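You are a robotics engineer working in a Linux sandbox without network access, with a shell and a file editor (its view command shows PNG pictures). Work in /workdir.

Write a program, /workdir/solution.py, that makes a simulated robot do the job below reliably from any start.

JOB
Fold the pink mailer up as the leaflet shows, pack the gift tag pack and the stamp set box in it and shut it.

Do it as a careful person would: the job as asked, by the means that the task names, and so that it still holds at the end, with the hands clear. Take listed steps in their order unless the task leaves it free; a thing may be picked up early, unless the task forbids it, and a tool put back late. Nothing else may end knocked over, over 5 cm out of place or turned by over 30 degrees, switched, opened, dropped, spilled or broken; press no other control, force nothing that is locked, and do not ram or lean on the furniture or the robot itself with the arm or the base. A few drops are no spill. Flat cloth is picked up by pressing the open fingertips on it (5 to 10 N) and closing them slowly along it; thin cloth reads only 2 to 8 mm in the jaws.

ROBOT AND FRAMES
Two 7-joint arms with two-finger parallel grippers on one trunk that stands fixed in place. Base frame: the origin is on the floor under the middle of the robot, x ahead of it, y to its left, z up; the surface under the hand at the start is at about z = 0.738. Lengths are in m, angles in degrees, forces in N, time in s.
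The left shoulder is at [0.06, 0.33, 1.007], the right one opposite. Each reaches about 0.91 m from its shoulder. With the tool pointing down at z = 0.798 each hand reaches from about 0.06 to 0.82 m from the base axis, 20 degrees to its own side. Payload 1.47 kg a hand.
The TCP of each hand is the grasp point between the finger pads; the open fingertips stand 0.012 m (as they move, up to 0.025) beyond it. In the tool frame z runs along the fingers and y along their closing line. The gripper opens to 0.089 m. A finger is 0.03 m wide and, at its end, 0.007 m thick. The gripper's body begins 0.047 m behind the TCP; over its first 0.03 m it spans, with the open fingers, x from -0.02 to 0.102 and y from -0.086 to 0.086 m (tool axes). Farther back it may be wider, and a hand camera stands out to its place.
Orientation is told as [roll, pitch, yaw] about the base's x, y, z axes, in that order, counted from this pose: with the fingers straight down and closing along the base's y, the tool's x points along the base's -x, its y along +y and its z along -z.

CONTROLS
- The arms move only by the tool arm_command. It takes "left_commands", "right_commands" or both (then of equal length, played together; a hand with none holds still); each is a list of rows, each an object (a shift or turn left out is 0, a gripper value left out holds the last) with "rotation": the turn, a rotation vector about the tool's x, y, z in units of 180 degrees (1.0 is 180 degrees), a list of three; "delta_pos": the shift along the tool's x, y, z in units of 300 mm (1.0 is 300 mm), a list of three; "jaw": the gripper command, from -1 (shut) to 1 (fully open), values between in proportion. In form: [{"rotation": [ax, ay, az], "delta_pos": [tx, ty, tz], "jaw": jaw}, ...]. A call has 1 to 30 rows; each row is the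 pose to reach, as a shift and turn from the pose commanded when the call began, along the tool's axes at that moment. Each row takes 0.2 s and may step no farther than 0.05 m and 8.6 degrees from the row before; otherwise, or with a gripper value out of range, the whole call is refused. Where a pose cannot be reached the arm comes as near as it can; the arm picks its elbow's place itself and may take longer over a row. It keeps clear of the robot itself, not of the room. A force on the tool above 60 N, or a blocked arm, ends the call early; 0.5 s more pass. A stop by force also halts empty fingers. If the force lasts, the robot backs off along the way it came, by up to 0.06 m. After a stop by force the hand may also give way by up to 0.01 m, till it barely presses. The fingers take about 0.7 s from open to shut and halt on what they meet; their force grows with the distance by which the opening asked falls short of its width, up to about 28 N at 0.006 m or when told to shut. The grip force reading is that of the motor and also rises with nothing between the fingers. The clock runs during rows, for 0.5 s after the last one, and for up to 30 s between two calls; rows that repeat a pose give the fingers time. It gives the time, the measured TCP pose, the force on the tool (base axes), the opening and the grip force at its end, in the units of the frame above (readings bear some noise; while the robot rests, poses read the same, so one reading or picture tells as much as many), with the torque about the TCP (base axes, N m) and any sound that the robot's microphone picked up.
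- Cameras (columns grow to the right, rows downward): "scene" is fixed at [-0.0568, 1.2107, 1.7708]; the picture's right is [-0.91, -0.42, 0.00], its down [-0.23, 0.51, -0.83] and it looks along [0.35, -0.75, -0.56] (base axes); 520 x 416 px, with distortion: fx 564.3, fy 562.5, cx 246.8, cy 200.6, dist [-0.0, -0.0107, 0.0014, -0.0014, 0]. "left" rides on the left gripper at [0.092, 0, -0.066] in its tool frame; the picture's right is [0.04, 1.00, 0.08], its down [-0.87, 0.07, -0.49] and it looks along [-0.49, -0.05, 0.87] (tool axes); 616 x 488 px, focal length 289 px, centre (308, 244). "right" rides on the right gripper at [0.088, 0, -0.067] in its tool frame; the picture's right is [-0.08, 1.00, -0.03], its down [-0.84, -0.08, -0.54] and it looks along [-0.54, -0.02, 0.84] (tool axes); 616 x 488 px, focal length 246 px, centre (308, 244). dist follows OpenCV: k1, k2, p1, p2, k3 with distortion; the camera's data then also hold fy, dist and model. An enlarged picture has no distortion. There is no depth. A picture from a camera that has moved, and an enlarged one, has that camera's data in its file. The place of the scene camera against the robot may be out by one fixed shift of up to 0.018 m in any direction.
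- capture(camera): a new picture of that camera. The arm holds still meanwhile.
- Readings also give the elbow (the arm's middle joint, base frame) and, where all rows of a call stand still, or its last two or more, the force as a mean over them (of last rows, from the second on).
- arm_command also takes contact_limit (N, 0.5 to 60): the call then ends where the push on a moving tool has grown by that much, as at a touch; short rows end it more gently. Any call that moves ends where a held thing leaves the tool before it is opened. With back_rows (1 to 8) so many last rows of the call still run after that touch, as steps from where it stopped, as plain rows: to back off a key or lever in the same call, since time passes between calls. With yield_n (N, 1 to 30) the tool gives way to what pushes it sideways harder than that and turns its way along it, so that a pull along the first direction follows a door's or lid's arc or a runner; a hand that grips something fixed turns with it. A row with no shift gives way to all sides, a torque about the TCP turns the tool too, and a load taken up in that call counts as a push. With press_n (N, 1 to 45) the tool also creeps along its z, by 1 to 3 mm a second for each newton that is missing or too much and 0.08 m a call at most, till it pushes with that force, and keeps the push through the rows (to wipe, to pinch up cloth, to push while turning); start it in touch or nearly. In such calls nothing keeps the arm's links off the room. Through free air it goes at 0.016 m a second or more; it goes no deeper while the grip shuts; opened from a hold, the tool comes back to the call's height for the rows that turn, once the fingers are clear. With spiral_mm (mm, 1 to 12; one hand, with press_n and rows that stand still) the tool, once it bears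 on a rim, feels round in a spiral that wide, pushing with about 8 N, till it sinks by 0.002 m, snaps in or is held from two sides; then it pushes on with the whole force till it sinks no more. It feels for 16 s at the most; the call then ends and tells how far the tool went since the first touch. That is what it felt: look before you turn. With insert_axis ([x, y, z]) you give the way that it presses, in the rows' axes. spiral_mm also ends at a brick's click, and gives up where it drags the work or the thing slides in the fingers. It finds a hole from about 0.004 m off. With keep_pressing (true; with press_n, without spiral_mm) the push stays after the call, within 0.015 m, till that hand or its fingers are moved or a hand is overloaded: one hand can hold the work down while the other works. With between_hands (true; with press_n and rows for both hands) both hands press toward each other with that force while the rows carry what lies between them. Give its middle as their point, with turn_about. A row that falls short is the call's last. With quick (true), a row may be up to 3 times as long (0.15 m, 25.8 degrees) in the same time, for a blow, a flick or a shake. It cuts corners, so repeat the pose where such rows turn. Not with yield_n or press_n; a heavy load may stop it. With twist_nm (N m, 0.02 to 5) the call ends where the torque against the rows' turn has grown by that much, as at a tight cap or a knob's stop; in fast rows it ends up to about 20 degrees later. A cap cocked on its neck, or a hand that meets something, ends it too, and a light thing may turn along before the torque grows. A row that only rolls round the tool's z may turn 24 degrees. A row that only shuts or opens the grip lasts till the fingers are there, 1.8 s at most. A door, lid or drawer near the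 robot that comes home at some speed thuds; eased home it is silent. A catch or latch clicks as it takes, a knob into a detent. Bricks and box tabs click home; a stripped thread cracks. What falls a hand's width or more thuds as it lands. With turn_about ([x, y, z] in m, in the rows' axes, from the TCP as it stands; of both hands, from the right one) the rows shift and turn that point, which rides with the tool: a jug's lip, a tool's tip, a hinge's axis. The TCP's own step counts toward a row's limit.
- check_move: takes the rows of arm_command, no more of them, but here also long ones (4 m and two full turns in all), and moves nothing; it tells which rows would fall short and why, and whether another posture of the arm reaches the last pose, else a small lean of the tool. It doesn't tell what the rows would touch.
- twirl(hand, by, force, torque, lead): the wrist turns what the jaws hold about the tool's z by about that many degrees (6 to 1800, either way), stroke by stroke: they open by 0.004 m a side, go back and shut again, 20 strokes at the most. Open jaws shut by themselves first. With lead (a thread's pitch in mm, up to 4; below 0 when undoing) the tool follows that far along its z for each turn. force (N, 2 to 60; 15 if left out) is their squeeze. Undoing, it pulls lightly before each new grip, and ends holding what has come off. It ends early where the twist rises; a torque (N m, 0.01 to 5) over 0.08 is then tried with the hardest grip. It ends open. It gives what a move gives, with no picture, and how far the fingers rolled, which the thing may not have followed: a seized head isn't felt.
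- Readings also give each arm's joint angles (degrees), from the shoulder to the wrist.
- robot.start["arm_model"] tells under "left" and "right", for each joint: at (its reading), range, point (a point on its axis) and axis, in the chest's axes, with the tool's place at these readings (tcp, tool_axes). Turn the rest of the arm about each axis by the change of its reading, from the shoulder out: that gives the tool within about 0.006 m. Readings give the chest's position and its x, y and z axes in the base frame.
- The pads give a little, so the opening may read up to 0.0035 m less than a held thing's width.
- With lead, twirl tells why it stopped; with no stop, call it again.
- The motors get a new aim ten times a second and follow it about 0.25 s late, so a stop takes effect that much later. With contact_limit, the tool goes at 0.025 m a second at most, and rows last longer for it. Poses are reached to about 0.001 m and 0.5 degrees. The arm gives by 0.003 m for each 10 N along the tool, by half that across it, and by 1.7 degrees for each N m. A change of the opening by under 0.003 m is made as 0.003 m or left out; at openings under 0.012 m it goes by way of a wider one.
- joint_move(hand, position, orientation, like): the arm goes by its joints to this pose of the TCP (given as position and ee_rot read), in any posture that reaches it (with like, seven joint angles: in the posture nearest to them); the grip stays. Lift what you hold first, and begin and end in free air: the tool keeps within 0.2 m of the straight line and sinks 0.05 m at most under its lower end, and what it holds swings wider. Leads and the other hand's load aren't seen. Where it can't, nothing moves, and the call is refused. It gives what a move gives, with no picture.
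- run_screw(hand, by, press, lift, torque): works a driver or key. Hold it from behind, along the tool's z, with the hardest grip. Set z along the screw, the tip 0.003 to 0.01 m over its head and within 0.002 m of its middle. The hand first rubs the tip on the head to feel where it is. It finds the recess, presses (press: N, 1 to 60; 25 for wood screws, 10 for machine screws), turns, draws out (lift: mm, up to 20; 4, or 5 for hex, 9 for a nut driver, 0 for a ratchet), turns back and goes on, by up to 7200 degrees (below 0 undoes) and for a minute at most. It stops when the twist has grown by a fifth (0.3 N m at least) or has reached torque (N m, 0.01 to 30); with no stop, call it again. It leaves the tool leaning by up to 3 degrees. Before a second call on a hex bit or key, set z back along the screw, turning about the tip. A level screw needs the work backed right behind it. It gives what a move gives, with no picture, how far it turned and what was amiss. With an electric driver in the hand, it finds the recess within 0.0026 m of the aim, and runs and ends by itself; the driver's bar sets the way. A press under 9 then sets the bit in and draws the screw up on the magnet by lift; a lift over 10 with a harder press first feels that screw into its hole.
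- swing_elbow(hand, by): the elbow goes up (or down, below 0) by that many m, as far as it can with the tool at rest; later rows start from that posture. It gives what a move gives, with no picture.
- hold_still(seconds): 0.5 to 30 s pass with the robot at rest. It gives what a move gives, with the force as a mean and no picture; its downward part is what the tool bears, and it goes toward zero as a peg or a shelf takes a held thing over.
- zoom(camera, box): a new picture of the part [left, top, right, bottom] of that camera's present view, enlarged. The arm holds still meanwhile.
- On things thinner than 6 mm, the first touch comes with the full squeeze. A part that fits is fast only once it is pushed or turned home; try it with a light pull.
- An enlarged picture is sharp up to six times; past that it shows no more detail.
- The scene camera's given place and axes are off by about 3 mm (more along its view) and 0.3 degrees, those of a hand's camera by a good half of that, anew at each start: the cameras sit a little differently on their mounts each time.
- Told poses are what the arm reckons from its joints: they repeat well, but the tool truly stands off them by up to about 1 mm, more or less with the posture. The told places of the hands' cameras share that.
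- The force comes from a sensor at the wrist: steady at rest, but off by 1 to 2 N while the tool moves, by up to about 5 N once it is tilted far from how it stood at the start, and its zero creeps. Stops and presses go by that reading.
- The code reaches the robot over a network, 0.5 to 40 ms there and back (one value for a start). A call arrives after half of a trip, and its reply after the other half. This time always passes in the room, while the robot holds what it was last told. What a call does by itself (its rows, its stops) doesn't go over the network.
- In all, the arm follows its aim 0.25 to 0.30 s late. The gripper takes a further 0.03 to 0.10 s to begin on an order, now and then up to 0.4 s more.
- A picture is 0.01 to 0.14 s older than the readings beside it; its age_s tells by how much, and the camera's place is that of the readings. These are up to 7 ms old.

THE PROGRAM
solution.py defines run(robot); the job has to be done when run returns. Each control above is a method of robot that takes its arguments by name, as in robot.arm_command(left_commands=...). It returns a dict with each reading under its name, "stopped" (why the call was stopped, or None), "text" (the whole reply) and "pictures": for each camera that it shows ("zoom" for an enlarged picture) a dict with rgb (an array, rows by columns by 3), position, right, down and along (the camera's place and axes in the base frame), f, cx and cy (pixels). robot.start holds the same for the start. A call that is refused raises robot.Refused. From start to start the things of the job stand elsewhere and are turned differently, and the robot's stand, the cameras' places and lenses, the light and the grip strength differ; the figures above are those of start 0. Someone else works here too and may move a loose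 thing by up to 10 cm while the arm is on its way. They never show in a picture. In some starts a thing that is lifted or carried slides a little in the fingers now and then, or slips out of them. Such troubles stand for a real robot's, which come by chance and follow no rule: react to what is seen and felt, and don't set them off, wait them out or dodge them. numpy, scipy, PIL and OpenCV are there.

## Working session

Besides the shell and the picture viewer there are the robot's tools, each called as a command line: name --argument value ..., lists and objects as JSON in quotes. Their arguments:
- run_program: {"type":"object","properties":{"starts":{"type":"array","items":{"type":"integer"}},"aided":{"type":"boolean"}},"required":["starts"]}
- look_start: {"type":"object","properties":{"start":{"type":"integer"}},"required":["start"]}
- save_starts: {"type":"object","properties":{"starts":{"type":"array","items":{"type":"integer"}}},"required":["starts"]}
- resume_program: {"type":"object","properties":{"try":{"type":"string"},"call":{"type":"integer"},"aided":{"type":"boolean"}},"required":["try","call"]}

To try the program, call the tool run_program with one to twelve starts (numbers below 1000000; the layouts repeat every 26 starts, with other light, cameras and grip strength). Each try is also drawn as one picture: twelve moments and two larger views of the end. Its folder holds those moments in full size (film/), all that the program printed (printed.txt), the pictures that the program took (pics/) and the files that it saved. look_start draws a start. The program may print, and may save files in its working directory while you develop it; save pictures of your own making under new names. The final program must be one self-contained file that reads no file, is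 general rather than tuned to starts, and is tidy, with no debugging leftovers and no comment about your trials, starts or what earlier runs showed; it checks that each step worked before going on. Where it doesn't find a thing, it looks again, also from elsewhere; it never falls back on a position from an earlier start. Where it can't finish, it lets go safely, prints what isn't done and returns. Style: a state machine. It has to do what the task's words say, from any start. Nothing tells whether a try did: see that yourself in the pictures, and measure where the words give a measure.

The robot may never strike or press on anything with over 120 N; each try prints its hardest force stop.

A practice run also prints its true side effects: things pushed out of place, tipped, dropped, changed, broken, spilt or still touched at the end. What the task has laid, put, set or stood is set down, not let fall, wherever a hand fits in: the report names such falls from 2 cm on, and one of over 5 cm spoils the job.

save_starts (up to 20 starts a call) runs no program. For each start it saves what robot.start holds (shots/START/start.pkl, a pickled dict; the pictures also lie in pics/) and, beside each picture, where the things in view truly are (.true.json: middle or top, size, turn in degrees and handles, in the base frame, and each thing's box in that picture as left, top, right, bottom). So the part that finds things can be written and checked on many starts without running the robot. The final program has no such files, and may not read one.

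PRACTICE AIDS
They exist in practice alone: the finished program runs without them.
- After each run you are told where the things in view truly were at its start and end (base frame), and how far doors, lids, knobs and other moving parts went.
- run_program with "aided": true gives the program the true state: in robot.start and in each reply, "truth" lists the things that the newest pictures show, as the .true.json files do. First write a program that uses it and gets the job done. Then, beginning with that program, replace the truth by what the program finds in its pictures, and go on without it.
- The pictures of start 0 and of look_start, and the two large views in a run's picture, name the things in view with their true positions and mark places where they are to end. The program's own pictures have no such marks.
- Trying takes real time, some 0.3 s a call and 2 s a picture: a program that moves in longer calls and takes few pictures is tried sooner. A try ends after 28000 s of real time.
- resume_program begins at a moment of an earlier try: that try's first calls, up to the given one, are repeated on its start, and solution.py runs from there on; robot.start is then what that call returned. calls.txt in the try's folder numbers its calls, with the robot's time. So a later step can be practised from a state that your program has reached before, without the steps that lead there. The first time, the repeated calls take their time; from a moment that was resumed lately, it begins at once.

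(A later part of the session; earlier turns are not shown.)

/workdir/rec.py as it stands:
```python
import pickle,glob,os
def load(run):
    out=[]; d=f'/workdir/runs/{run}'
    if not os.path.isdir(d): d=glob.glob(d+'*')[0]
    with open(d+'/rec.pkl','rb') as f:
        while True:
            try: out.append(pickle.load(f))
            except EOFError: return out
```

```bash
cd /workdir && cat src/head.py src/motion.py src/machine.py src/dev.py src/shim.py
```

```text
"""Fold the pink mailer, pack the gift tag pack and the stamp set box in it, and shut it.

Lengths are in mm and angles in degrees, except at the robot's interface.  The mailer's frame lies under
the middle of its floor: v points from the lid to the front wall, u to the right of that, z up.
"""
import collections
import contextlib
import enum
import itertools
import math
import re

import cv2
import numpy as np
from scipy.optimize import least_squares
from scipy.spatial.transform import Rotation

HANDS = ('left', 'right')
OTHER = {'left': 'right', 'right': 'left'}
SIDE = {'left': -1, 'right': 1}
X, Y, Z = np.eye(3)


def sin(angle):
    return np.sin(np.radians(angle))


def cos(angle):
    return np.cos(np.radians(angle))


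def wrap(angle, period=360):
    return (angle + period / 2) % period - period / 2


def bearing(vector):
    return math.degrees(math.atan2(vector[1], vector[0]))


def rotation(vector):
    """Matrix of a rotation vector given in degrees."""
    return cv2.Rodrigues(np.radians(np.asarray(vector, float)))[0]


def rotation_vector(matrix):
    return np.degrees(Rotation.from_matrix(matrix).as_rotvec())


class Trouble(Exception):
    """A step did not work out."""


# ---------------------------------------------------------------- moving the hands

DOWN = np.diag([-1.0, 1.0, -1.0])
FULL_JAW = 88.8
GIVE = 0.25                     # mm that the arm yields for each newton


def finger_reach(jaw):
    """How far the fingertips stand beyond the TCP at this opening."""
    return np.interp(jaw, [0, 15, 30, 45, 60, 75, FULL_JAW], [24, 24.7, 24.5, 23.2, 20.8, 17, 12])


class Pose:
    """A hand's pose, told by a point at its fingertips.

    yaw counts on past a half turn, so that blends stay in the wrist's range; lean is a level rotation vector.
    spot names the point: (x, y, finger) is that far from the tip of finger 1 or -1, or from midway for 0.
    """

    def __init__(self, point, yaw, lean=(0, 0), jaw=0.0, spot=(0, 0, 0)):
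        self.values = np.r_[point, yaw, lean, jaw, spot].astype(float)
        self.point, self.yaw, self.lean, self.jaw, self.spot = self.values[:3], yaw, self.values[4:6], jaw, spot
        self.axes = rotation([*lean, 0]) @ rotation(Z * yaw) @ DOWN
        self.tcp = self.point - self.axes @ [spot[0], spot[1] + spot[2] * jaw / 2, finger_reach(jaw)]

    @classmethod
    def of_axes(cls, point, axes, near_yaw, jaw, spot=(0, 0, 0)):
        turn = axes @ DOWN
        hinge = np.cross(Z, turn[:, 2])
        lean = hinge / max(np.linalg.norm(hinge), 1e-9) * math.degrees(math.atan2(np.linalg.norm(hinge), turn[2, 2]))
        yaw = bearing((rotation(-lean) @ turn)[:, 0])
        return cls(point, near_yaw + wrap(yaw - near_yaw), lean[:2], jaw, spot)

    def blend(self, other, share):
        values = self.values + (other.values - self.values) * share
        return Pose(values[:3], values[3], values[4:6], values[6], values[7:])

    def but(self, shift=0, jaw=None):
        return Pose(self.point + shift, self.yaw, self.lean, self.jaw if jaw is None else jaw, self.spot)

    def swung(self, pivot, turn):
        """This pose turned about a point by a rotation vector."""
        turn = rotation(turn)
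        return Pose.of_axes(pivot + turn @ (self.point - pivot), turn @ self.axes, self.yaw, self.jaw, self.spot)


class Frame:
    """A level frame on the table; heading is the bearing of its v axis."""

    def __init__(self, origin, heading):
        self.origin, self.heading = np.array(origin, float), heading
        self.axes = rotation(Z * (heading - 90))

    def to_base(self, point):
        return self.origin + np.asarray(point) @ self.axes.T

    def from_base(self, point):
        return (np.asarray(point) - self.origin) @ self.axes

    def turned(self, angle):
        return Frame(self.origin, wrap(self.heading + angle))

    def moved(self, origin, turn):
        return Frame(origin, self.heading + turn)

    def pose(self, hand, u, v, z, spin, out=0, near=0, jaw=0, spot=(0, 0, 0)):
        """A pose that mirrors with the hand: u counts toward that hand's side.

        The camera sticks out toward the robot at spin 0, toward the other hand at 90 and away from the robot
        at 180.  The hand leans to its own side by out and toward the robot by near.
        """
        side = SIDE[hand]
        yaw = self.heading - side * spin
        lean = rotation(self.axes[:, 0] * near) @ rotation(self.axes[:, 1] * side * out)
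        return Pose.of_axes(self.to_base([side * u, v, z]), lean @ rotation(Z * yaw) @ DOWN, yaw, jaw,
                            (spot[0], -side * spot[1], -side * spot[2]))


class Hands:
    """Turns paths of poses into rows for arm_command.  load tells where a hand took up what it carries."""

    def __init__(self, robot):
        self.robot, self.reply, self.heard = robot, robot.start, ''
        self.pose, self.aim, self.load = {}, {}, {}
        for hand in HANDS:
            spin = 360 if self.reply[f'{hand}_joint angles'][6] > 0 else 0
            self.take_measured(hand, -SIDE[hand] * spin, self.opening(hand))

    def measured(self, hand):
        axes = Rotation.from_euler('xyz', self.reply[f'{hand}_ee_rot'], degrees=True).as_matrix() @ DOWN
        return np.array(self.reply[f'{hand}_position']) * 1000, axes

    def force(self, hand):
        return np.array(self.reply[f'{hand}_wrist_force'])

    def opening(self, hand):
        return self.reply[f'{hand}_grip_width'] * 1000

    def take_measured(self, hand, near_yaw, jaw):
        tcp, axes = self.measured(hand)
        self.pose[hand] = Pose.of_axes(tcp + axes[:, 2] * finger_reach(jaw), axes, near_yaw, jaw)
        self.aim[hand] = tcp - GIVE * self.force(hand), axes

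    def wait(self, seconds):
        self.reply = self.robot.hold_still(seconds=seconds)
        self.heard += self.reply['text']

    def raise_elbow(self, hand):
        """A raised elbow stays clear of the walls and of what stands on the table."""
        with contextlib.suppress(self.robot.Refused):
            self.reply = self.robot.swing_elbow(hand=hand, by=0.3)
            self.take_measured(hand, self.pose[hand].yaw, self.pose[hand].jaw)

    def steps(self, paths, stride, swing):
        """Cuts the paths, which are played together, into steps of at most stride mm and swing degrees."""
        steps, last = [], {hand: self.pose[hand] for hand in paths}
        for index in range(max(map(len, paths.values()))):
            goal = {hand: path[min(index, len(path) - 1)] for hand, path in paths.items()}
            count = 1
            for hand in paths:
                fine = [last[hand].blend(goal[hand], share) for share in np.linspace(0, 1, 9)]
                for a, b in zip(fine, fine[1:]):
                    need = max(np.linalg.norm(b.tcp - a.tcp) / stride, abs(b.jaw - a.jaw) / 20,
                               np.linalg.norm(rotation_vector(a.axes.T @ b.axes)) / swing)
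                    count = max(count, math.ceil(8 * need - 0.01))
            steps += [{hand: last[hand].blend(goal[hand], (i + 1) / count) for hand in paths} for i in range(count)]
            last = goal
        return steps

    def row(self, hand, pose):
        tcp, axes = self.aim[hand]
        return {'delta_pos': ((pose.tcp - tcp) @ axes / 300).tolist(),
                'rotation': (rotation_vector(axes.T @ pose.axes) / 180).tolist(),
                'jaw': float(np.clip(2 * pose.jaw / FULL_JAW - 1, -1, 1))}

    def move(self, paths, stride=30, swing=8, holding=False, **options):
        """Plays {hand: poses}.  Returns False where the touch asked for with contact_limit ended it."""
        steps = self.steps(paths, stride, swing)
        while steps:
            batch = steps[:30]
            rows = {f'{hand}_commands': [self.row(hand, step[hand]) for step in batch] for hand in paths}
            self.reply = self.robot.arm_command(**rows, **options)
            self.heard += self.reply['text']
            stopped = self.reply['stopped'] or ''
            row = re.search(r'row (\d+)', stopped)
            done = int(row.group(1)) if row else len(batch)
            for hand, goal in batch[done - 1].items():
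                tcp, axes = self.measured(hand)
                if stopped or 'press_n' in options:
                    self.take_measured(hand, goal.yaw, goal.jaw)
                elif np.linalg.norm(tcp - goal.tcp) > 8 + 2 * GIVE * np.linalg.norm(self.force(hand)):
                    self.take_measured(hand, goal.yaw, goal.jaw)
                    raise Trouble(f'the {hand} hand fell short of its place')
                else:
                    self.pose[hand], self.aim[hand] = goal, (goal.tcp, goal.axes)
                    off = max(np.linalg.norm(tcp - goal.tcp), 2 * np.linalg.norm(rotation_vector(axes.T @ goal.axes)))
                    if off > 1 and np.linalg.norm(self.force(hand)) < 4:
                        self.aim[hand] = tcp, axes
            if 'as much as was asked' in stopped:
                return False
            if stopped and (holding or 'left the tool' not in stopped):
                raise Trouble(stopped)
            if stopped:
                steps = self.steps({hand: [step[hand] for step in steps[done - 1:]] for hand in paths}, stride, swing)
            else:
                steps = steps[done:]
        return True

    def travel(self, paths):
        """A fast move through free air."""
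        self.move(paths, stride=80, swing=22, quick=True)

    def press(self, hand, pose, force):
        """Sets the fingertips down at this pose and leaves them pressing."""
        self.move({hand: [pose.but(Z * 2)]})
        self.move({hand: [pose] * 3}, press_n=force, keep_pressing=True)

    def lift(self, *hands):
        """Takes pressing hands off the work."""
        self.nudge({hand: self.pose[hand].but(Z * 22) for hand in hands})

    def nudge(self, goals):
        """A short move of hands that may be under load.  How far the arms had yielded shows only afterwards."""
        self.reply = self.robot.arm_command(**{f'{hand}_commands': [self.row(hand, goal)] * 3 for hand, goal in goals.items()})
        for hand, goal in goals.items():
            self.take_measured(hand, goal.yaw, goal.jaw)

    def draw_back(self, hand, height):
        """Opens the fingers a little, backs the hand off along them and raises it to this height."""
        self.take_measured(hand, self.pose[hand].yaw, self.opening(hand))
        for step in range(12):
            pose = self.pose[hand]
            if pose.point[2] > height - 10:
                break
            self.nudge({hand: pose.but(jaw=min(pose.jaw + 15, FULL_JAW)) if step == 0
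                        else pose.but(-pose.axes[:, 2] * 30 if step < 5 else Z * 30)})


# ---------------------------------------------------------------- the state machine

class State(enum.Enum):
    """The job's steps in their order, and the state that follows a trouble."""
    SURVEY = 'finding the mailer'
    LINE_UP = "laying it at the table's edge"
    FRONT_WALL = 'folding the front wall'
    BACK_WALL = 'folding the back wall'
    EARS = 'folding the ears in'
    SIDE_WALLS = 'rolling the side walls'
    PACK = 'packing the items'
    FLAPS = 'folding the tuck flap and the wings'
    SHUT = 'shutting the lid'
    DONE = 'done'
    RECOVER = 'letting go and looking again'


MOST_VISITS = 12


class Job(Worker):
    """Each state checks what was last seen, works on what is amiss, if anything, and names the next state."""

    def __init__(self, robot):
        super().__init__(robot)
        self.step, self.latched = State.SURVEY, set()

    def on_survey(self):
        self.survey()
        return State.LINE_UP

    def lined_up(self):
        return abs(wrap(self.edge.heading + 180 - self.frame.heading)) < 5 and 22 < self.overhang(114.4) < 38

    def cleared(self):
        """Moves one item that is in the blank's way.  Returns whether none was."""
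        for name in ITEMS:
            if self.way_out(name).any():
                self.clear(name)
                return False
        return True

    def on_line_up(self):
        if self.lined_up():
            return State.FRONT_WALL
        if self.cleared():
            self.line_up()
        return State.LINE_UP

    def on_front_wall(self):
        if self.angle('front wall') > 72:
            return State.BACK_WALL
        if not self.lined_up():
            return State.LINE_UP
        self.fold_front_wall()
        return State.FRONT_WALL

    def on_back_wall(self):
        if self.angle('back wall') > 78:
            return State.EARS
        if abs(wrap(self.edge.heading - self.frame.heading)) < 6 and 22 < self.overhang(-273) < 85:
            self.fold_back_wall()
        else:
            self.turn_round()
        return State.BACK_WALL

    def on_ears(self):
        for hand in self.nearer_first(self.bench.origin)[::-1]:
            if min(self.angle(f'{hand} front ear'), self.angle(f'{hand} back ear')) < 55:
                self.fold_ears(hand)
                return State.EARS
        return State.SIDE_WALLS

    def on_side_walls(self):
        for hand in self.nearer_first(self.bench.origin):
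            if hand not in self.latched:
                if self.roll_side_wall(hand):
                    self.latched.add(hand)
                self.watch()
                return State.SIDE_WALLS
        self.hold(self.holder or hand)
        return State.PACK

    def on_pack(self):
        for name in ITEMS:
            if name not in self.packed:
                self.pack(name)
                return State.PACK
        return State.FLAPS

    def on_flaps(self):
        hands = self.nearer_first(self.bench.origin)
        if self.angle('tuck flap') < 40:
            self.fold_tuck(hands[0])
            return State.FLAPS
        for hand in hands:
            if self.angle(f'{hand} lid wing') < 75:
                self.fold_wing(hand)
                return State.FLAPS
        return State.SHUT

    def on_shut(self):
        if self.angle('lid') > 85:
            return State.DONE
        self.shut()
        return State.SHUT

    def on_recover(self):
        self.let_go()
        if self.step is not State.SURVEY:
            self.items = dict.fromkeys(ITEMS)
            self.watch()
        return self.step


def run(robot):
    job, state, visits = Job(robot), State.SURVEY, collections.Counter()
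    while state is not State.DONE and visits[state] < MOST_VISITS:
        visits[state] += 1
        if state is not State.RECOVER:
            job.step = state
        try:
            state = getattr(job, f'on_{state.name.lower()}')(); guard(job, state, visits)
        except (Trouble, robot.Refused) as trouble:
            print(f'While {state.value}: {trouble}'); st(job, 'TROUBLE %s: %s' % (where(trouble), str(trouble)[:160]), True)
            state = State.RECOVER
    if state is State.DONE:
        print('The mailer is folded, packed and shut.'); log('DONE')
        return
    with contextlib.suppress(Trouble, robot.Refused):
        job.let_go()
    steps = list(State)
    print('Not done:', ', '.join(step.value for step in steps[steps.index(job.step):steps.index(State.DONE)]))
# ---- development only
_log = open('log.txt', 'w')
def log(*a): print(*a, file=_log, flush=True)
np.set_printoptions(precision=1, suppress=True, linewidth=200)
def truth(r): return {t['name'].replace('pink mailer ', '').replace('left', 'R').replace('right', 'left').replace('R', 'right'): t for t in r.get('truth', [])}
def short(n): return ''.join(w[0] for w in n.split()) if ' ' in n else n
_seen = {}
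def angles(r, full=False):
    t = truth(r); m = t.get('pink mailer'); out = []
    if m: out.append('M(%.0f %.0f %.0f) %.0f t%d' % (*np.array(m['centre']) * 1000, wrap(m['yaw'] - 90), m['tilt']))
    for k, v in sorted(t.items()):
        if 'now' in v and (abs(v['now'] - _seen.get(k, 0)) > 1.4 or full):
            _seen[k] = v['now']; out.append(f"{short(k)}={v['now']:.0f}")
    return ' '.join(out)
def st(job, tag, full=False):
    H = job.hands; s = f"#{CALL[0]} {H.reply['time_s']:.0f}s {tag}"
    for h in HANDS:
        A = Frame([0, 0, 0], wrap(job.frame.heading, 180)).axes; F = H.force(h) @ A; e = (H.measured(h)[0] - H.pose[h].tcp) @ A
        if np.linalg.norm(F) > 1.5 or np.linalg.norm(e) > 2: s += ' %s:F(%.0f %.0f %.0f)e(%.0f %.0f %.0f)' % (h[0].upper(), *F, *e)
        if abs(H.opening(h) - H.pose[h].jaw) > 3.5: s += ' %s:w%.1f' % (h[0].upper(), H.opening(h))
    extra = [l[:150] for l in H.reply['text'].split('\n') if l and not l.startswith(('left_', 'right_', 'chest', 'time_s', 'left joints', 'right joints', 'the forces', 'force', 'mean'))]
    extra = [e for e in extra if 'as much as was asked' not in e]
    log(s, angles(TRUTH[0] or H.reply, full), *extra)
    if HOOK: HOOK[0](tag)
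HOOK = []; CALL = [0]; TRUTH = [{}]



ALL = {}
def seen(job, panels=()):
    S = job.eyes.state; m = ALL.get('pink mailer'); out = ''
    if m and m['call'] > CALL[0] - 3:
        e = (np.array([S['x'], S['y'], S['z'] + 1.6]) - np.array(m['centre']) * 1000) @ job.frame.axes; dh = wrap(S['heading'] - m['yaw'] + 90)
        if abs(e).max() > 2.4 or abs(dh) > 1.4: out += ' ERR(%.0f %.0f %.0f) %.0f' % (*e, dh)
    for p in panels: out += ' %s=%.0f/%s' % (short(p), S[p], ('%.0f' % ALL[p]['now'] + '?' * (ALL[p]['call'] < CALL[0] - 2)) if p in ALL else '')
    if job.eyes.misfit > .08: out += ' mis%.2f' % job.eyes.misfit
    if out: log('  #%d see' % CALL[0] + out)
def seen_item(job, name, item):
    t = ALL.get(name); out = 'None' if item is None else '%s' % job.frame.from_base(item.frame.origin).round()
    if t and item: out += ' err%s %.0f t%d' % (((item.frame.origin + Z * 8.5 - np.array(t['centre']) * 1000) @ job.frame.axes).round(), wrap(item.frame.heading - t['yaw'], 90), t['tilt'])
    log('  #%d %s' % (CALL[0], name[:5]), out)
def where(e):
    import traceback; return '>'.join(f.name for f in traceback.extract_tb(e.__traceback__)[2:])
def guard(job, state, visits):
    JOB[:] = [job]
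    limit = dict(SURVEY=3, LINE_UP=11, FRONT_WALL=3, BACK_WALL=4, EARS=4, SIDE_WALLS=3, PACK=5, FLAPS=5, SHUT=2, DONE=1, RECOVER=3)
    if visits[state] >= limit[state.name] + visits[State.RECOVER] or visits[State.RECOVER] >= 3: raise RuntimeError('guard ' + state.name)


def arms(job):
    """how far out and how low the elbows and how near to their limits the joints came"""
    for h in HANDS:
        Q = np.array([r[h + '_joint angles'] for r in REPLIES[6:]]); P = job.edge.from_base(np.array([r[h + '_elbow'] for r in REPLIES[6:]]) * 1000)
        log('ARM', h[0], 'u%.0f z%.0f' % ((P[:, 0] * SIDE[h]).max(), P[:, 2].min()), 'j3 %.0f j4 %.0f j5 %.0f j7 %.0f' % tuple(abs(Q).max(0)[[2, 3, 4, 6]]))
REPLIES = []; JOB = []

# ---- development only: record replies, replay them up to a resumed call
import pickle as _pk, os as _os, time as _time
class _Shim:
    def __init__(self, robot, old, upto):
        self._r = robot; self.Refused = robot.Refused; self._old = []; self._n = 0
        self._f = open('rec.pkl', 'wb')
        if old:
            with open(f'/workdir/runs/{old}/rec.pkl', 'rb') as f:
                self._old = [_pk.load(f) for _ in range(upto + 1)]
        self.start = self._old.pop(0)[1] if old else robot.start
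        self._put('start', self.start)
    def _put(self, name, r): _pk.dump((name, r), self._f); self._f.flush()
    def __getattr__(self, name):
        def call(**kw):
            self._n += 1; CALL[0] = self._n
            if self._old:
                n, r = self._old.pop(0)
                assert n == name, f'replay differs at call {self._n}: {n} vs {name}'
                if not self._old: log('=== RESUMED')
            else:
                try: r = getattr(self._r, name)(**kw)
                except self.Refused as e: r = str(e)
            self._put(name, r)
            if isinstance(r, str): raise self.Refused(r)
            if 'left_elbow' in r: REPLIES.append({k: v for k, v in r.items() if 'elbow' in k or 'joint' in k})
            if 'truth' in r: TRUTH[0] = r; ALL.update({k: {**v, 'call': self._n} for k, v in truth(r).items()})
            return r
        return call
_run = run
def run(robot):
    t0 = _time.time()
    try: _run(_Shim(robot, *RESUME))
    except Exception as e:
        import traceback; log('EXC', repr(e), [f'{f.name}:{f.lineno}' for f in traceback.extract_tb(e.__traceback__)])
    finally: JOB and arms(JOB[0]); log('real time %.0f' % (_time.time() - t0))
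```

```bash
cd /workdir && cat src/model.py src/vision.py src/eyes.py; cat b.sh x.sh lg.sh brief.sh; cat src/x.py
```

```text
# ---------------------------------------------------------------- the mailer's shape

BOARD = 3.0
HUB = np.array([0, -45.6, 0])   # middle of the circle round the flat blank
SWEEP = 233                     # radius of that circle
CORE = 88                       # radius of the part round the hub on which a fingertip finds room

# Straight stretches of the flat blank's rim that a fingertip can push on, each with its outward normal.
RIMS = [(np.array([side * u, v, 0]), normal * [side, 1, 0]) for u, v, normal in (
    (182, 49.5, Y), (182, -49.5, -Y), (71.5, -236, X), (133.8, 82, X), (127.4, -178, X)) for side in (-1, 1)]


def lay_out_panels():
    """Each panel's parent and outline on the flat blank; an outline begins and ends on its crease."""
    def across(*half):
        return [*half, *[(-u, v) for u, v in half[::-1]]]

    def along(*half):
        return [*half, *[(u, -v) for u, v in half[::-1]]]

    ear = [(84.9, 56.5), (129.5, 56.5), (133.8, 61), (133.8, 96.4), (109.4, 110.5), (84.9, 112)]
    wing = [(77, 116.6), (88, 118.6), (100, 126.6), (113, 140.7), (127.4, 161), (127.4, 194), (77, 211.6)]
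    panels = {'floor': (None, across((88.3, 54), (88.3, -54))),
              'front wall': ('floor', across((84.9, 54), (84.9, 114.4), (11, 114.4), (7, 105))),
              'back wall': ('floor', across((84.9, -54), (84.9, -114.8))),
              'lid': ('back wall', across((77, -114.8), (77, -219.4))),
              'tuck flap': ('lid', across((71.5, -219.4), (71.5, -252), (65, -267), (50, -273)))}
    for hand, side in SIDE.items():
        for name, parent, outline, way in (
                ('front ear', 'front wall', ear, 1), ('back ear', 'back wall', ear, -1), ('lid wing', 'lid', wing, -1),
                ('outer wall', 'floor', along((88.3, 54.7), (149.4, 54.7)), 1),
                ('wall top', f'{hand} outer wall', along((149.4, 51), (156.1, 51)), 1),
                ('inner wall', f'{hand} wall top', along((156.1, 50.5), (213.5, 47.5)), 1)):
            panels[f'{hand} {name}'] = parent, [(side * u, way * v) for u, v in outline]
    return {name: (parent, np.array([(u, v, BOARD / 2) for u, v in outline])) for name, (parent, outline) in panels.items()}


def cut_edges(outline):
    """Tells for the edge that leads to each corner whether it is cut rather than creased."""
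    creases = np.array([(other[0] + other[-1]) / 2 for parent, other in PANELS.values() if parent])
    return [np.linalg.norm(creases - middle, axis=1).min() > 3.2 for middle in (outline + np.roll(outline, 1, 0)) / 2]


PANELS = lay_out_panels()
CUT = {name: cut_edges(outline) for name, (_, outline) in PANELS.items()}


def folded(frame, angles):
    """Each panel's outline and normal in the base frame, with its creases folded up by these angles."""
    placed, shape = {None: (frame.axes, frame.origin)}, {}
    for name, (parent, outline) in PANELS.items():
        axes, origin = placed[parent]
        if angles.get(name):
            crease = outline[0] - outline[-1]
            crease *= np.sign(np.cross(crease, outline[2] - outline[0])[2]) / np.linalg.norm(crease)
            fold = rotation(crease * angles[name])
            axes, origin = axes @ fold, origin + axes @ (outline[0] - fold @ outline[0])
        placed[name] = axes, origin
        shape[name] = origin + outline @ axes.T, axes[:, 2]
    return shape


# ---------------------------------------------------------------- seeing

NOMINAL_TABLE = 740.0
MAGENTA = (0.5, -1, 0.5)
FOOT = 5.5                      # height over its crease from which a standing wall shows
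CAMERA_SPREAD = (1.5, 1.5, 2.5, 0.17, 0.17, 0.17, 0.5)    # its shift, its turn and the pixels by which pink bleeds


def grid(*ranges):
    return np.stack(np.meshgrid(*ranges, indexing='ij'), -1)


def gripper_blocks(jaw, loaded):
    """Blocks round the load, fingers, links, body, wrist and camera of a hand, each as points in the tool's frame."""
    half = jaw / 2
    blocks = [((-55, 55), (-half - 3, half + 3), (10, 38))] * loaded + [
              ((-18, 18), (half - 2, half + 16), (-25, 27)), ((-18, 18), (2 - half, -half - 16), (-25, 27)),
              ((-18, 18), (-62 - half / 2, 62 + half / 2), (-60, -15)), ((-38, 38), (-54, 54), (-150, -45)),
              ((-60, 60), (-60, 60), (-330, -150)), ((25, 115), (-25, 25), (-125, -60))]
    return [grid(*[np.linspace(*span, 5) for span in block]).reshape(-1, 3) for block in blocks]


def tint(rgb, weights):
    return rgb @ np.float32(weights) / np.maximum(rgb.mean(-1), 0.28)


class Camera:
    """What has been learnt about a hand's camera: its colour cast and the error of its told place."""

    def __init__(self, hand):
        self.hand, self.neutral, self.error, self.rise = hand, None, np.zeros(len(CAMERA_SPREAD)), 0


class View:
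    """One picture of a hand's camera."""

    def __init__(self, picture, camera, hands):
        self.camera, self.focal, self.centre = camera, picture['f'], np.array([picture['cx'], picture['cy']]) - 0.5
        self.told = (np.array(picture['position']) * 1000 + Z * camera.rise,
                     np.array([picture[axis] for axis in ('right', 'down', 'along')]))
        self.correct(camera.error)
        self.free, self.sizes = np.ones(picture['rgb'].shape[:2], bool), {}
        for hand in HANDS:
            tcp, axes = hands.measured(hand)
            for block in gripper_blocks(hands.opening(hand), hand in hands.load)[:-2 if hand == camera.hand else None]:
                self.hide(tcp + block @ axes.T)
        self.rgb = picture['rgb'].astype(np.float32) + 8
        if camera.neutral is None:
            upper = cv2.blur(self.rgb, (5, 5))[:len(self.rgb) // 2].reshape(-1, 3)
            magenta = tint(upper, MAGENTA)
            camera.neutral = np.median(upper[magenta < np.percentile(magenta, 20) + 0.06], 0)
        self.rgb /= camera.neutral
        magenta = tint(self.rgb, MAGENTA)
        coloured = magenta[self.free & (magenta > 0.11)]
        level = np.median(coloured) if len(coloured) > 500 else 0.2
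        self.pink = np.clip((magenta / level - 0.5) / 0.6 + 0.5, 0, 1).astype(np.float32)

    def correct(self, error):
        origin, axes = self.told
        self.origin, self.axes, self.bleed = origin + error[:3] @ axes, rotation(error[3:6]) @ axes, error[6]

    def hide(self, points):
        """Leaves the part of the picture that these points span out of all comparisons."""
        points = points[(points - self.origin) @ self.axes[2] > 5]
        if len(points):
            hull = cv2.convexHull(self.project(points).astype(np.int32))
            self.free, self.sizes = cv2.fillConvexPoly(np.uint8(self.free), hull, 0) > 0, {}

    def project(self, points):
        local = (points - self.origin) @ self.axes.T
        return self.centre + self.focal * local[..., :2] / np.maximum(local[..., 2:], 5)

    def meet(self, pixels, height):
        """Where the rays of these pixels meet a level plane."""
        rays = np.c_[(pixels - self.centre) / self.focal, np.ones(len(pixels))] @ self.axes
        return self.origin + rays * (height - self.origin[2]) / np.minimum(rays[:, 2:], -0.05)

    def shrunk(self, scale):
        if scale not in self.sizes:
            self.sizes[scale] = shrunk(self.pink, scale), shrunk(np.float32(self.free), scale) > 0.97
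        return self.sizes[scale]

    def sample(self, image, points):
        """The image's values at a grid of points; NaN where they are out of sight."""
        image = image.astype(np.float32)
        image[~self.free] = np.nan
        return cv2.remap(image, self.project(points).astype(np.float32), None, cv2.INTER_LINEAR,
                         borderValue=(np.nan,) * 3)


def frame_of(state):
    return Frame([state['x'], state['y'], state['z']], state['heading'])


def drawn(view, shape, scale):
    """How pink the view, shrunk by scale, would be with the mailer in this shape.  Cut edges are not pink."""
    def pixels(points):
        return np.round(((view.project(points) + 0.5) * 2 * scale - 0.5) * 16).astype(np.int32)
    canvas = np.zeros([2 * round(size * scale) for size in view.free.shape], np.uint8)
    for name in sorted(shape, key=lambda name: -np.linalg.norm(shape[name][0].mean(0) - view.origin)):
        outline, normal = shape[name]
        facing = np.sign(normal @ (view.origin - outline[0]))
        near = outline + normal * facing * BOARD / 2
        face, back = pixels(np.array([near, 2 * outline - near]))
        for i, cut in enumerate(CUT[name]):
            cv2.fillConvexPoly(canvas, np.array([face[i - 1], face[i], back[i], back[i - 1]]), 0 if cut else 255, shift=4)
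        cv2.fillPoly(canvas, [face], 255, shift=4)
        if facing < 0 and PANELS[name][0] == 'floor':
            cv2.fillConvexPoly(canvas, pixels(np.r_[near[[0, -1]] - Z * BOARD, near[[-1, 0]] + Z * FOOT]), 0, shift=4)
    pink = shrunk(canvas, 0.5) / 255
    return pink + 1.6 * (view.bleed * scale - 0.25) * pink * (1 - pink)


def shrunk(image, scale):
    size = [round(size * scale) for size in image.shape[::-1]]
    return cv2.GaussianBlur(cv2.resize(image, size, interpolation=cv2.INTER_AREA).astype(np.float32), (5, 5), 1)


def fit(views, state, spreads, scales=(0.125, 0.25, 0.5, 1)):
    """Adjusts the values named in spreads, each trusted to about that much, till the mailer covers what is pink.

    A name (camera, index) stands for a part of that camera's error.
    """
    names, spread = list(spreads), np.array(list(spreads.values()), float)
    first = np.array([name[0].error[name[1]] if isinstance(name, tuple) else state[name] for name in names], float)

    def pictures(values, scale):
        trial = {**state, **dict(zip(names, values))}
        shape = folded(frame_of(trial), trial)
        for view in views:
            view.correct(np.array([trial.get((view.camera, i), error) for i, error in enumerate(view.camera.error)]))
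        return np.concatenate([drawn(view, shape, scale).ravel() for view in views])

    values = first.copy()
    for scale in scales:
        seen, free = (np.concatenate([view.shrunk(scale)[i].ravel() for view in views]) for i in (0, 1))
        steps = np.diag(np.minimum(spread, 0.7 / scale))
        for _ in range(6):
            now = pictures(values, scale)
            band = np.flatnonzero(free & (now > 0.03) & (now < 0.97))
            slopes = np.array([(pictures(values + step, scale)[band] - pictures(values - step, scale)[band])
                               / (2 * step.max()) for step in steps])
            misfit = seen[band] - now[band]
            weighted = slopes / (1 + (misfit * scale / 0.3) ** 2) * 2
            change = np.linalg.solve(weighted @ slopes.T + np.diag(spread ** -2),
                                     weighted @ misfit + (first - values) / spread ** 2)
            values += change
            if np.all(np.abs(change) < 0.4 * steps.max(0)):
                break
    pictures(values, scales[0])
    return {**state, **dict(zip(names, values))}


def compared(views, state, scale):
    """For each view how pink it should be, how pink it is and where it is not hidden."""
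    shape = folded(frame_of(state), state)
    return [(drawn(view, shape, scale), *view.shrunk(scale)) for view in views]


def mismatch(views, state):
    """The share of the mailer in this state that is at odds with the views."""
    wrong = whole = 0
    for due, seen, free in compared(views, state, 0.25):
        near = cv2.dilate(due, np.ones((15, 15))) > 0.5
        wrong += np.sum(free & near & (np.abs(due - seen) > 0.5))
        whole += np.sum(free & (due > 0.5))
    return (wrong + 10) / (whole + 10)


def best_of(views, choices, scale=0.5):
    """Of these (state, penalty) pairs the state that suits the views best."""
    def cost(choice):
        return choice[1] + sum(np.sum((due - seen)[free] ** 2) for due, seen, free in compared(views, choice[0], scale))
    return min(choices, key=cost)[0]


def search_near(views, state):
    """The rough state of a mailer that has been shifted or turned."""
    for shifts, turns in ((range(-120, 121, 40), range(-180, 180, 15)), (range(-28, 29, 14), range(-12, 13, 6))):
        trials = [{**state, 'x': state['x'] + x, 'y': state['y'] + y, 'heading': state['heading'] + turn}
                  for x, y, turn in itertools.product(shifts, shifts, turns)]
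        state = best_of(views, [(trial, 0) for trial in trials], 0.125)
    return state


def find_blank(views, table):
    """Searches the whole table for the flat blank.  Returns its rough state."""
    cell = 5
    xs, ys = np.arange(50, 1050, cell), np.arange(-700, 700, cell)
    votes = np.array([view.sample(view.pink, grid(xs, ys, [table + BOARD])[:, :, 0]) - 0.5 for view in views])
    evidence = np.float32(np.nansum(votes, 0) / np.maximum(np.isfinite(votes).sum(0), 1))
    reach, found = SWEEP // cell + 5, []
    for heading in range(-180, 180, 4):
        frame = Frame(Frame([0, 0, 0], heading).to_base(-HUB), heading)
        template = np.zeros((2 * reach + 1,) * 2, np.float32)
        for outline, _ in folded(frame, {}).values():
            cv2.fillPoly(template, [np.round(outline[:, 1::-1] / cell + reach).astype(np.int32)], 1)
        template = 2 * template - cv2.dilate(template, np.ones((7, 7)))
        _, score, _, (column, row) = cv2.minMaxLoc(cv2.matchTemplate(evidence, template, cv2.TM_CCORR))
        found.append((score, xs[row + reach] + frame.origin[0], ys[column + reach] + frame.origin[1], heading))
    _, x, y, heading = max(found)
    return {'x': x, 'y': y, 'z': table, 'heading': heading}


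def find_edge(views, hub):
    """The table's near edge, as a frame that lies on it opposite the hub and heads into the table, or None."""
    depths, found = np.arange(-380, -90, 2.0), []
    for heading in np.arange(-30, 30.1, 0.5):
        points = Frame(hub, heading).to_base(grid(np.arange(-350, 351, 7.0), depths, [0])[:, :, 0])
        steps = []
        for view in views:
            colour = view.sample(view.rgb, points)
            colour[~(view.sample(view.pink, points) < 0.5) | (colour[..., 1] < 0.45) | (points[..., 0] < 235)] = np.nan
            steps.append(np.abs(colour[:, 4:] - colour[:, :-4]).sum(-1))
        steps = np.concatenate(steps)
        seen = np.isfinite(steps).sum(0) > 40
        strength = np.nanpercentile(steps[:, seen], 30, axis=0)
        found += [(value, depth, heading) for value, depth in zip(strength - np.median(strength), depths[2:-2][seen])]
    edge, found = None, [line for line in found if line[0] > 0.06]
    while found:
        strength, depth, heading = max(found)
        edge = Frame(Frame(hub, heading).to_base([0, depth, 0]), heading)
        found = [line for line in found if line[0] > 0.3 * strength and line[1] > depth + 14]
    return edge


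# Each item's colours, as weights of red, green and blue: its border, then the emblem on its white label.
ITEMS = {'gift tag pack': (((0.5, 0, -0.5), (0, 1, -1)), (-0.5, 1, -0.5)),
         'stamp set box': (((-1, 0.5, 0.5), (-1.2, 1.2, 0)), (1, -0.5, -0.5))}
ITEM_HEIGHT = 17
CONTENTS = grid([-64, 64], [-52, 48], [BOARD, BOARD + ITEM_HEIGHT]).reshape(-1, 3)
PLACE = {'x': 20, 'y': 20, 'heading': 8}


class Item:
    """A small box whose length lies along the v axis of its frame."""

    def __init__(self, x, y, z, heading, width, length):
        self.values = np.array([x, y, z, heading, width, length], float)
        self.frame, self.width, self.length = Frame([x, y, z], heading), width, length

    def corners(self):
        return self.frame.to_base(grid([-0.5, 0.5], [-0.5, 0.5], [0, 1]).reshape(-1, 3) * [self.width, self.length, ITEM_HEIGHT])


def item_outlines(view, name):
    """Outlines, in pixels, of whatever has this item's border round its emblem."""
    borders, emblem = ITEMS[name]
    rgb = cv2.GaussianBlur(view.rgb, (3, 3), 0.6)
    border = np.min([tint(rgb, weights) for weights in borders], 0)
    marked = tint(rgb, emblem) > 0.15
    for level in (0.08, 0.16):
        blobs = cv2.dilate(np.uint8(border > level), np.ones((5, 5)))
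        for blob in cv2.findContours(blobs, cv2.RETR_EXTERNAL, cv2.CHAIN_APPROX_SIMPLE)[0]:
            blob = cv2.convexHull(blob)
            if cv2.contourArea(blob) < 250:
                continue
            inside = cv2.fillConvexPoly(np.zeros_like(blobs), blob, 1) > 0
            rim = inside & (border > max(0.07, 0.33 * np.percentile(border[inside], 95)))
            if 30 < rim.sum() < 0.6 * inside.sum() and (marked & inside & ~rim).sum() > 0.008 * inside.sum():
                yield cv2.convexHull(cv2.findNonZero(np.uint8(rim)))[:, 0].astype(float)


def fit_item(view, outline, guess, spreads):
    """The item near the guess that fills this outline best, and by how many mm it misses."""
    ways = np.array([cos(np.arange(0, 360, 7.5)), sin(np.arange(0, 360, 7.5))])
    pixel = np.linalg.norm(guess.frame.origin - view.origin) / view.focal

    def misses(values):
        return ((view.project(Item(*values).corners()) @ ways).max(0) - (outline @ ways).max(0) - 0.5) * pixel
    values = least_squares(lambda values: np.r_[misses(values) / 3, (values - guess.values) / spreads], guess.values).x
    return Item(*values), np.abs(misses(values)).mean()


def find_item(views, name, height):
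    """The item as it lies at this height, from the view that shows it best, or None."""
    found = []
    for view in views:
        for outline in item_outlines(view, name):
            low, high = (np.float32(view.meet(outline, z)[:, :2]) for z in (height, height + ITEM_HEIGHT))
            area, common = cv2.intersectConvexConvex(cv2.convexHull(low), cv2.convexHull(high))
            if not 2000 < area < 8000:
                continue
            middle, sides, angle = cv2.minAreaRect(common)
            guess = Item(*middle, height, wrap(angle + 90 * (sides[1] > sides[0]), 180), *sorted(sides))
            item, miss = fit_item(view, outline, guess, [30, 30, 0.1, 30, 30, 30])
            cut_off = np.isnan(view.sample(view.pink, item.corners()[None])).any()
            if miss < 3 and 36 < item.width < 62 and 1.45 < item.length / item.width < 2.1:
                found.append((miss + 3 * cut_off + np.linalg.norm(item.frame.origin - view.origin) / 300, len(found), item))
    return min(found)[2] if found else None


class Eyes:
    """Keeps track of where the mailer is and how far each crease is folded.  Loose panels may stand at any angle."""

    def __init__(self, robot, hands):
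        self.robot, self.hands = robot, hands; self.misfit = 0
        self.cameras = {hand: Camera(hand) for hand in HANDS}
        self.state, self.touches, self.loose, self.filled = {'z': NOMINAL_TABLE}, [], [], False

    def views(self, hands):
        return [View(self.robot.capture(camera=hand)['pictures'][hand], self.cameras[hand], self.hands) for hand in hands]

    def expect(self, frame=None, angles=()):
        if frame:
            self.state.update(x=frame.origin[0], y=frame.origin[1], heading=wrap(frame.heading))
        self.state.update(angles)

    def find_flat(self, views):
        state = fit(views, find_blank(views, self.state['z']), {**PLACE, 'z': 15}, (0.125, 0.25, 0.5))
        if mismatch(views, state) > 0.15:
            raise Trouble('the flat mailer is not to be seen')
        self.state = state

    def calibrate(self, views):
        """Learns the errors of the cameras from several views of the flat blank."""
        if max(mismatch([view], self.state) for view in views) > 0.15:
            raise Trouble('the mailer has been moved')
        spreads = {(camera, i): spread for camera in self.cameras.values() for i, spread in enumerate(CAMERA_SPREAD)}
        self.state = fit(views, self.state, {**PLACE, 'z': 10, **spreads}, (0.25, 1))
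        for camera in self.cameras.values():
            camera.error = np.array([self.state.pop((camera, i)) for i in range(len(CAMERA_SPREAD))])

    def touched(self, height):
        """Takes the table's height from where the fingers have met it."""
        self.touches.append(height)
        for camera in self.cameras.values():
            camera.rise += np.median(self.touches) - self.state['z']
        self.state['z'] = np.median(self.touches)

    def measure(self, views):
        """Measures the mailer's place and its loose panels.  Returns how far it was from its expected place."""
        for searching in (False, True):
            state = search_near(views, self.state) if searching else self.state
            for view in views if self.filled else ():
                view.hide(frame_of(state).to_base(CONTENTS))
            spreads = {**PLACE, **{wall: 5 for wall in ('front wall', 'back wall') if state.get(wall, 0) > 20}}
            state = fit(views, state, spreads, (0.125, 0.25, 0.5))
            for panel in self.loose:
                state = best_of(views, [({**state, panel: state[panel] + change}, min(abs(change), 30) / 2)
                                        for change in range(-150, 151, 10) if -60 < state[panel] + change < 115])
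            state = fit(views, state, {**spreads, **dict.fromkeys(self.loose, 6)}, (0.25, 0.5, 1) if self.loose else (1,))
            misfit = mismatch(views, state); self.misfit = misfit
            if misfit < 0.2:
                break
        else:
            raise Trouble('the mailer does not look as it should')
        moved = np.linalg.norm(frame_of(state).to_base(CONTENTS) - frame_of(self.state).to_base(CONTENTS), axis=1).max()
        self.state = {**state, 'heading': wrap(state['heading'])}
        return moved


#!/bin/bash
# b.sh [try call] : dev build of the whole program
cd /workdir; ./mk.sh "src/head.py src/dev.py src/motion.py src/model.py src/vision.py src/eyes.py src/job.py src/machine.py" $@
#!/bin/bash
# x.sh PATCH [try call] : dev build with a patch file on top
cd /workdir; ./mk.sh "src/head.py src/dev.py src/motion.py src/model.py src/vision.py src/eyes.py src/job.py src/machine.py $1" $2 $3
#!/bin/bash
# lg.sh [run] : log of that (or the last) run
cd /workdir; d=$(ls -d runs/$1* | tail -1); [ -d runs/$1 ] && [ -n "$1" ] && d=runs/$1; echo $d $(date +%H:%M); if grep -q RESUMED $d/log.txt; then sed -n '/RESUMED/,$p' $d/log.txt; else cat $d/log.txt; fi | grep -v "changed by as much as was asked" | sed -e 's/-0\b/0/g' -e 's/e(0 0 0)//g' -e 's/ t0//' -e 's/array(//g' | cut -c1-200
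#!/bin/bash
# brief.sh RUNPREFIX : only the notable lines of each log
cd /workdir; for d in runs/$1*; do echo "== $d"; (if grep -q RESUMED $d/log.txt; then sed -n '/RESUMED/,$p' $d/log.txt; else cat $d/log.txt; fi) | grep -E "^edge|^ARM|TROUBLE|EXC|DONE|ERR|mis0|None|held 1[0-9][0-9]|pressed|entered|thud|down -?[0-9]|^slid|real time" | sed -e 's/-0\b/0/g' -e 's/e([-0-9 ]*)//g' -e 's/ t0//' -e '/TROUBLE/!s/ M([-0-9 ]*) -\?[0-9]*//' -e 's/^ *//' -e 's/ [0-9]*s / /' | cut -c1-230 | tr '\n' '|'; echo; done

_new = Worker.roll_side_wall
_G = {}
import re as _re
_src = open('/workdir/runs/047_start4/solution.py').read()
_a = _src.index('    def roll_side_wall'); _b = _src.index('    # the items')
exec('class _W:\n' + _src[_a:_b])
def _r(self, pusher):
    if CALL[0] < 180: return _W.roll_side_wall(self, pusher)
    log('latched', _new(self, pusher)); raise RuntimeError('end')
Worker.roll_side_wall = _r
def _hook(tag):
    if CALL[0] > 198 and tag in ('level', 'down', 'g'):
        JOB[0].eyes.views(HANDS); log(angles(TRUTH[0], True))
        if tag == 'g': raise RuntimeError('end')
HOOK.append(_hook)
```

```bash
cd /workdir
./lg.sh 051_start5 | tail -40; python3 calls.py 051_start5 198 228 lj; cat calls.py series.py sheet.py
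```

```text
#148 225s i L:F(1 0 4)e(1 -1 0) R:F(-1 -1 6)e(0 2 3) M(486 -174 740) -4 riw=102 rwt=78
#149 226s j L:F(2 0 4) M(486 -173 740) -5
#150 228s g L:F(1 0 4)e(0 -1 0) M(486 -173 740) -5
#151 229s i L:F(1 0 6)e(1 0 0) R:F(0 -2 8)e(-1 1 4) M(486 -173 740) -5 bw=86 riw=99 rwt=81 heard: click, click
#152 230s j L:F(1 0 4) M(486 -172 740) -5 bw=88
#155 235s pressed 64 L:F(0 1 4) R:F(1 -8 18) M(487 -172 740) -4 riw=94 rwt=87
#160 241s left L:F(0 0 -1)e(0 -1 -3) R:F(-1 -1 0)e(0 0 1) M(487 -174 740) -4
#167 247s gripped 2.8 R:F(0 -1 3)e(0 1 1) M(488 -174 740) -4
#169 250s held R:F(0 -2 4)e(-1 0 1) M(481 -220 742) -5 t2 left hand out of reach, approached as far as the arm can: row 1
  #170 see ERR(1 3 0) 1
#172 255s lid pushed L:F(2 -1 -1) R:F(1 -2 4)e(0 0 1) M(481 -220 742) -6 t2 bw=91
#173 257s lifted R:F(0 -3 4) M(483 -221 756) -4 t9
#175 260s lowered L:F(1 -1 -2)e(-1 0 0) R:F(0 -2 3)e(0 0 1) M(484 -219 742) -4 t1 bw=90 liw=8 low=22 lwt=9
#176 262s level L:F(-1 -1 2)e(0 0 2) R:F(2 -1 2)e(1 1 1) M(484 -221 741) -4 lbe=90 lfe=90 liw=11 low=90 lwt=75
#179 267s down M(484 -218 741) -5 liw=56 lwt=99
#180 269s g L:F(2 0 -1)e(0 -1 -1) R:F(-3 -1 2)e(-2 0 2) M(484 -216 742) -5 t1 liw=102 lwt=71
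#181 271s i L:F(-1 -2 5)e(0 1 4) R:F(1 1 0)e(0 1 1) M(485 -219 740) -5 liw=101 lwt=80 heard: click, click
#182 272s j M(484 -218 741) -4
#185 277s pressed 64 L:F(-4 -4 15) M(484 -218 740) -5 liw=93 lwt=86
#191 284s held M(486 -169 741) -6 t1 left hand out of reach, approached as far as the arm can: row 1
#193 287s left M(489 -169 740) -6
  #199 gift  [-315.  -56.   0.] err[3. 0. 1.] 0
#202 296s gripped 13 L:w53.2 M(489 -169 740) -6
#204 300s above L:w53.2 R:F(-1 -1 0)e(0 1 0) M(486 -183 740) -2
  #205 gift  [-30.  -9.  77.] err[ 2. -6. -1.] -1 t7
slid -2.8
#206 300s TROUBLE pack>confirm: the mailer has been moved L:w53.2 R:F(-1 -1 0)e(0 1 0) M(486 -183 740) -2 bw=90 fw=89 lbe=90 lfe=90 liw=93 llw=1 low=90 lwt=86 lid=1 riw=94 rwt=86 tf=1
#208 306s down -2 L:w53.2 M(483 -180 740) -1
  #222 gift  [-327.  -21.   0.] err[ 3. 0.  1.] 0
#225 324s gripped 16 L:w53.2 M(483 -180 740) -1
#227 328s TROUBLE pack>go>move: the left hand fell short of its place L:w53.2 M(483 -180 740) -1 bw=90 fw=89 lbe=90 lfe=90 liw=93 llw=0 low=90 lwt=86 lid=1 riw=94 rwt=86 tf=1 left hand out of reach, a
#229 333s down -1 L:F(0 0 2) L:w53.2 M(483 -180 740) -1
  #243 gift  [-325.  -23.   0.] err[ 3. 0.  1.] 0
#246 352s gripped 14 L:w53.2 M(483 -180 740) -1
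#248 355s TROUBLE pack>go>move: the left hand fell short of its place L:w53.2 M(483 -180 740) -1 bw=90 fw=89 lbe=90 lfe=90 liw=93 llw=0 low=90 lwt=86 lid=1 riw=94 rwt=86 tf=1 left hand out of reach, a
#250 361s down -2 L:w53.2 M(483 -180 740) -1
EXC RuntimeError('guard PACK') ['run:1393', 'run:1350', 'guard:99']
ARM l u495 z386 j3 55 j4 140 j5 108 j7 152
ARM r u260 z372 j3 57 j4 156 j5 76 j7 93
real time 624
198 291.7  l tip[466.5 149.6 809.1] rot[  0  -5 171] F[ 0.2  0.2 -0.1] w80 [ 21  11   2 128   1  46  13]
200 292.9  l tip[467.  149.7 770.3] rot[  0  -5 171] F[0.1 0.1 0.2] w80 [ 21  16   2 129   1  40  13]
201 294.2  l tip[467.2 149.6 751. ] rot[  0  -5 171] F[ 0.2 -0.1 -0.1] w80 [ 21  19   2 129   1  37  13]
202 296.4  l tip[466.5 150.3 748.6] rot[  0  -5 171] F[ 0.1  0.3 -0.2] w53 [ 21  18   2 129   1  38  13]
204 300.1  l tip[ 489.  -138.4  825.7] rot[ -6  -9 175] F[ 0.4  0.2 -0.1] w53 [43 51  8 59 -4 80 43]
207 303.4  l tip[467.6 150.3 775.2] rot[ -1  -5 171] F[0.1 0.1 0. ] w53 [ 20  15   3 128   0  42  15]
208 305.9  l tip[466.9 149.4 746.7] rot[  0  -5 171] F[0.1 0.1 0.4] w53 [ 22  19   1 129   2  38  13] stopped in row 8 (left hand): the force on the tool changed by as much as was asked; the commanded pose now lies on the row's line, as far along as the tool got
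209 308.0  l tip[466.1 150.3 847.1] rot[  0  -5 171] F[0. 0. 0.] w58 [ 22   6   1 126   2  52  13]
210 309.2  l tip[466.2 150.3 847.7] rot[  0  -5 171] F[0.1 0.1 0.2] w74 [ 22   7   1 126   2  52  13]
211 310.3  l tip[468.8 149.3 877.5] rot[  0  -5 171] F[0.  0.1 0. ] w74 [ 22   4   1 123   1  57  14]
212 311.5  l tip[471.6 149.4 907. ] rot[  0  -5 171] F[0.1 0.3 0.1] w74 [ 22   3   1 120   1  62  14]
213 312.7  l tip[473.9 149.1 936.6] rot[  0  -5 171] F[0. 0. 0.] w74 [ 22   1   1 117   1  67  14]
214 314.6  l tip[513.2 -36.6 971.7] rot[  0 -33 -96] F[-0.4 -0.8 -0.8] w0 [ 25  10   4 107  37  55  92]
217 316.8  l tip[ 499.9  200.8 1099.6] rot[  0  17 180] F[-0.2  0.  -0.1] w0 [ 21 -18  -1 115  -7  67  21]
220 318.5  l tip[466.1 145.8 939.9] rot[  0  -5 171] F[-0.2  0.2  0.5] w81 [ 24   0   0 118   1  66  15]
221 320.1  l tip[465.9 146.5 809.2] rot[  0  -5 171] F[0.1 0.2 0.1] w81 [ 23  11   1 128   1  46  14]
223 321.6  l tip[467.  146.9 769.8] rot[  0  -5 171] F[0.1 0.  0.1] w78 [ 26  16  -2 129   3  40  12]
224 323.0  l tip[467.1 146.7 751. ] rot[  0  -5 171] F[-0.1  0.1  0.1] w78 [ 25  19  -2 129   4  37  12]
225 324.3  l tip[467.3 146.  749.2] rot[  0  -5 171] F[0.  0.3 0.1] w53 [ 25  18  -2 129   4  38  12]
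227 327.6  l tip[ 493.6 -132.9  831.7] rot[ -5  -8 179] F[-0.1  0.3 -0.3] w53 [44 50  4 61 -1 79 45] left hand out of reach, approached as far as the arm can: row 13 (row 13: the arm would meet the other arm; short by 0.016 m and 1.0 degrees)
228 330.8  l tip[465.4 147.  774.6] rot[  0  -5 171] F[0.  0.2 0. ] w53 [ 24  15   0 128   2  42  14]
import sys; from vt import *
L=merged(load(sys.argv[1]))
for k in range(int(sys.argv[2]),int(sys.argv[3])+1):
    n,r=L[k]; H=FH(r); s=''
    if n=='capture': continue
    for h in HANDS:
        if len(sys.argv)>4 and h[0] not in sys.argv[4]: continue
        t,a=H.measured(h); s+=' %s tip%s rot%s F%s w%.0f'%(h[0],(t+a[:,2]*finger_reach(H.opening(h))).round(1),np.round(r[h+'_ee_rot']).astype(int),H.force(h),H.opening(h))
        if len(sys.argv)>4 and 'j' in sys.argv[4]: s+=' %s'%np.round(r[h+'_joint angles']).astype(int)
    print(k,r['time_s'],s,*[l[:300] for l in r['text'].split('\n') if l and not l.startswith(('left_', 'right_', 'chest', 'time_s', 'left joints', 'right joints', 'the forces', 'force', 'mean'))])
import sys; sys.path.insert(0,'/workdir')
from rec import load
L=load(sys.argv[1])
for i in range(int(sys.argv[2]),min(len(L),int(sys.argv[3]))):
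    r=L[i][1]
    if isinstance(r,str): continue
    t={x['name'].replace('pink mailer ',''):x for x in r.get('truth',[])}
    print(i,r.get('time_s'),*[t.get(k,{}).get('now','-') for k in sys.argv[4].split(',')],end=' | ')
import sys, cv2, numpy as np
from rec import load
def sheet(ims, cols, path='pics/m.png', scale=1):
    ims = [cv2.resize(i, None, fx=scale, fy=scale, interpolation=cv2.INTER_AREA) for i in ims]; h, w = ims[0].shape[:2]; ims = [cv2.resize(i, (w, h)) for i in ims]
    ims += [ims[0] * 0] * (-len(ims) % cols)
    cv2.imwrite(path, np.vstack([np.hstack(ims[i:i + cols]) for i in range(0, len(ims), cols)])[..., ::-1])
def label(im, t): im = np.ascontiguousarray(im).copy(); cv2.putText(im, t, (8, 34), 0, 1.1, (255, 255, 0), 3); return im
if __name__ == '__main__':
    R = load(sys.argv[1]); caps = [i for i, (n, r) in enumerate(R) if n == 'capture']
    if len(sys.argv) < 3: print(' '.join('%d%s' % (i, list(R[i][1]['pictures'])[0][0]) for i in caps)); sys.exit()
    sheet([label(p['rgb'], '%d%s' % (i, c[0])) for i in eval(sys.argv[2]) for c, p in R[i][1]['pictures'].items()], int(sys.argv[3]), scale=float(sys.argv[4]))
```

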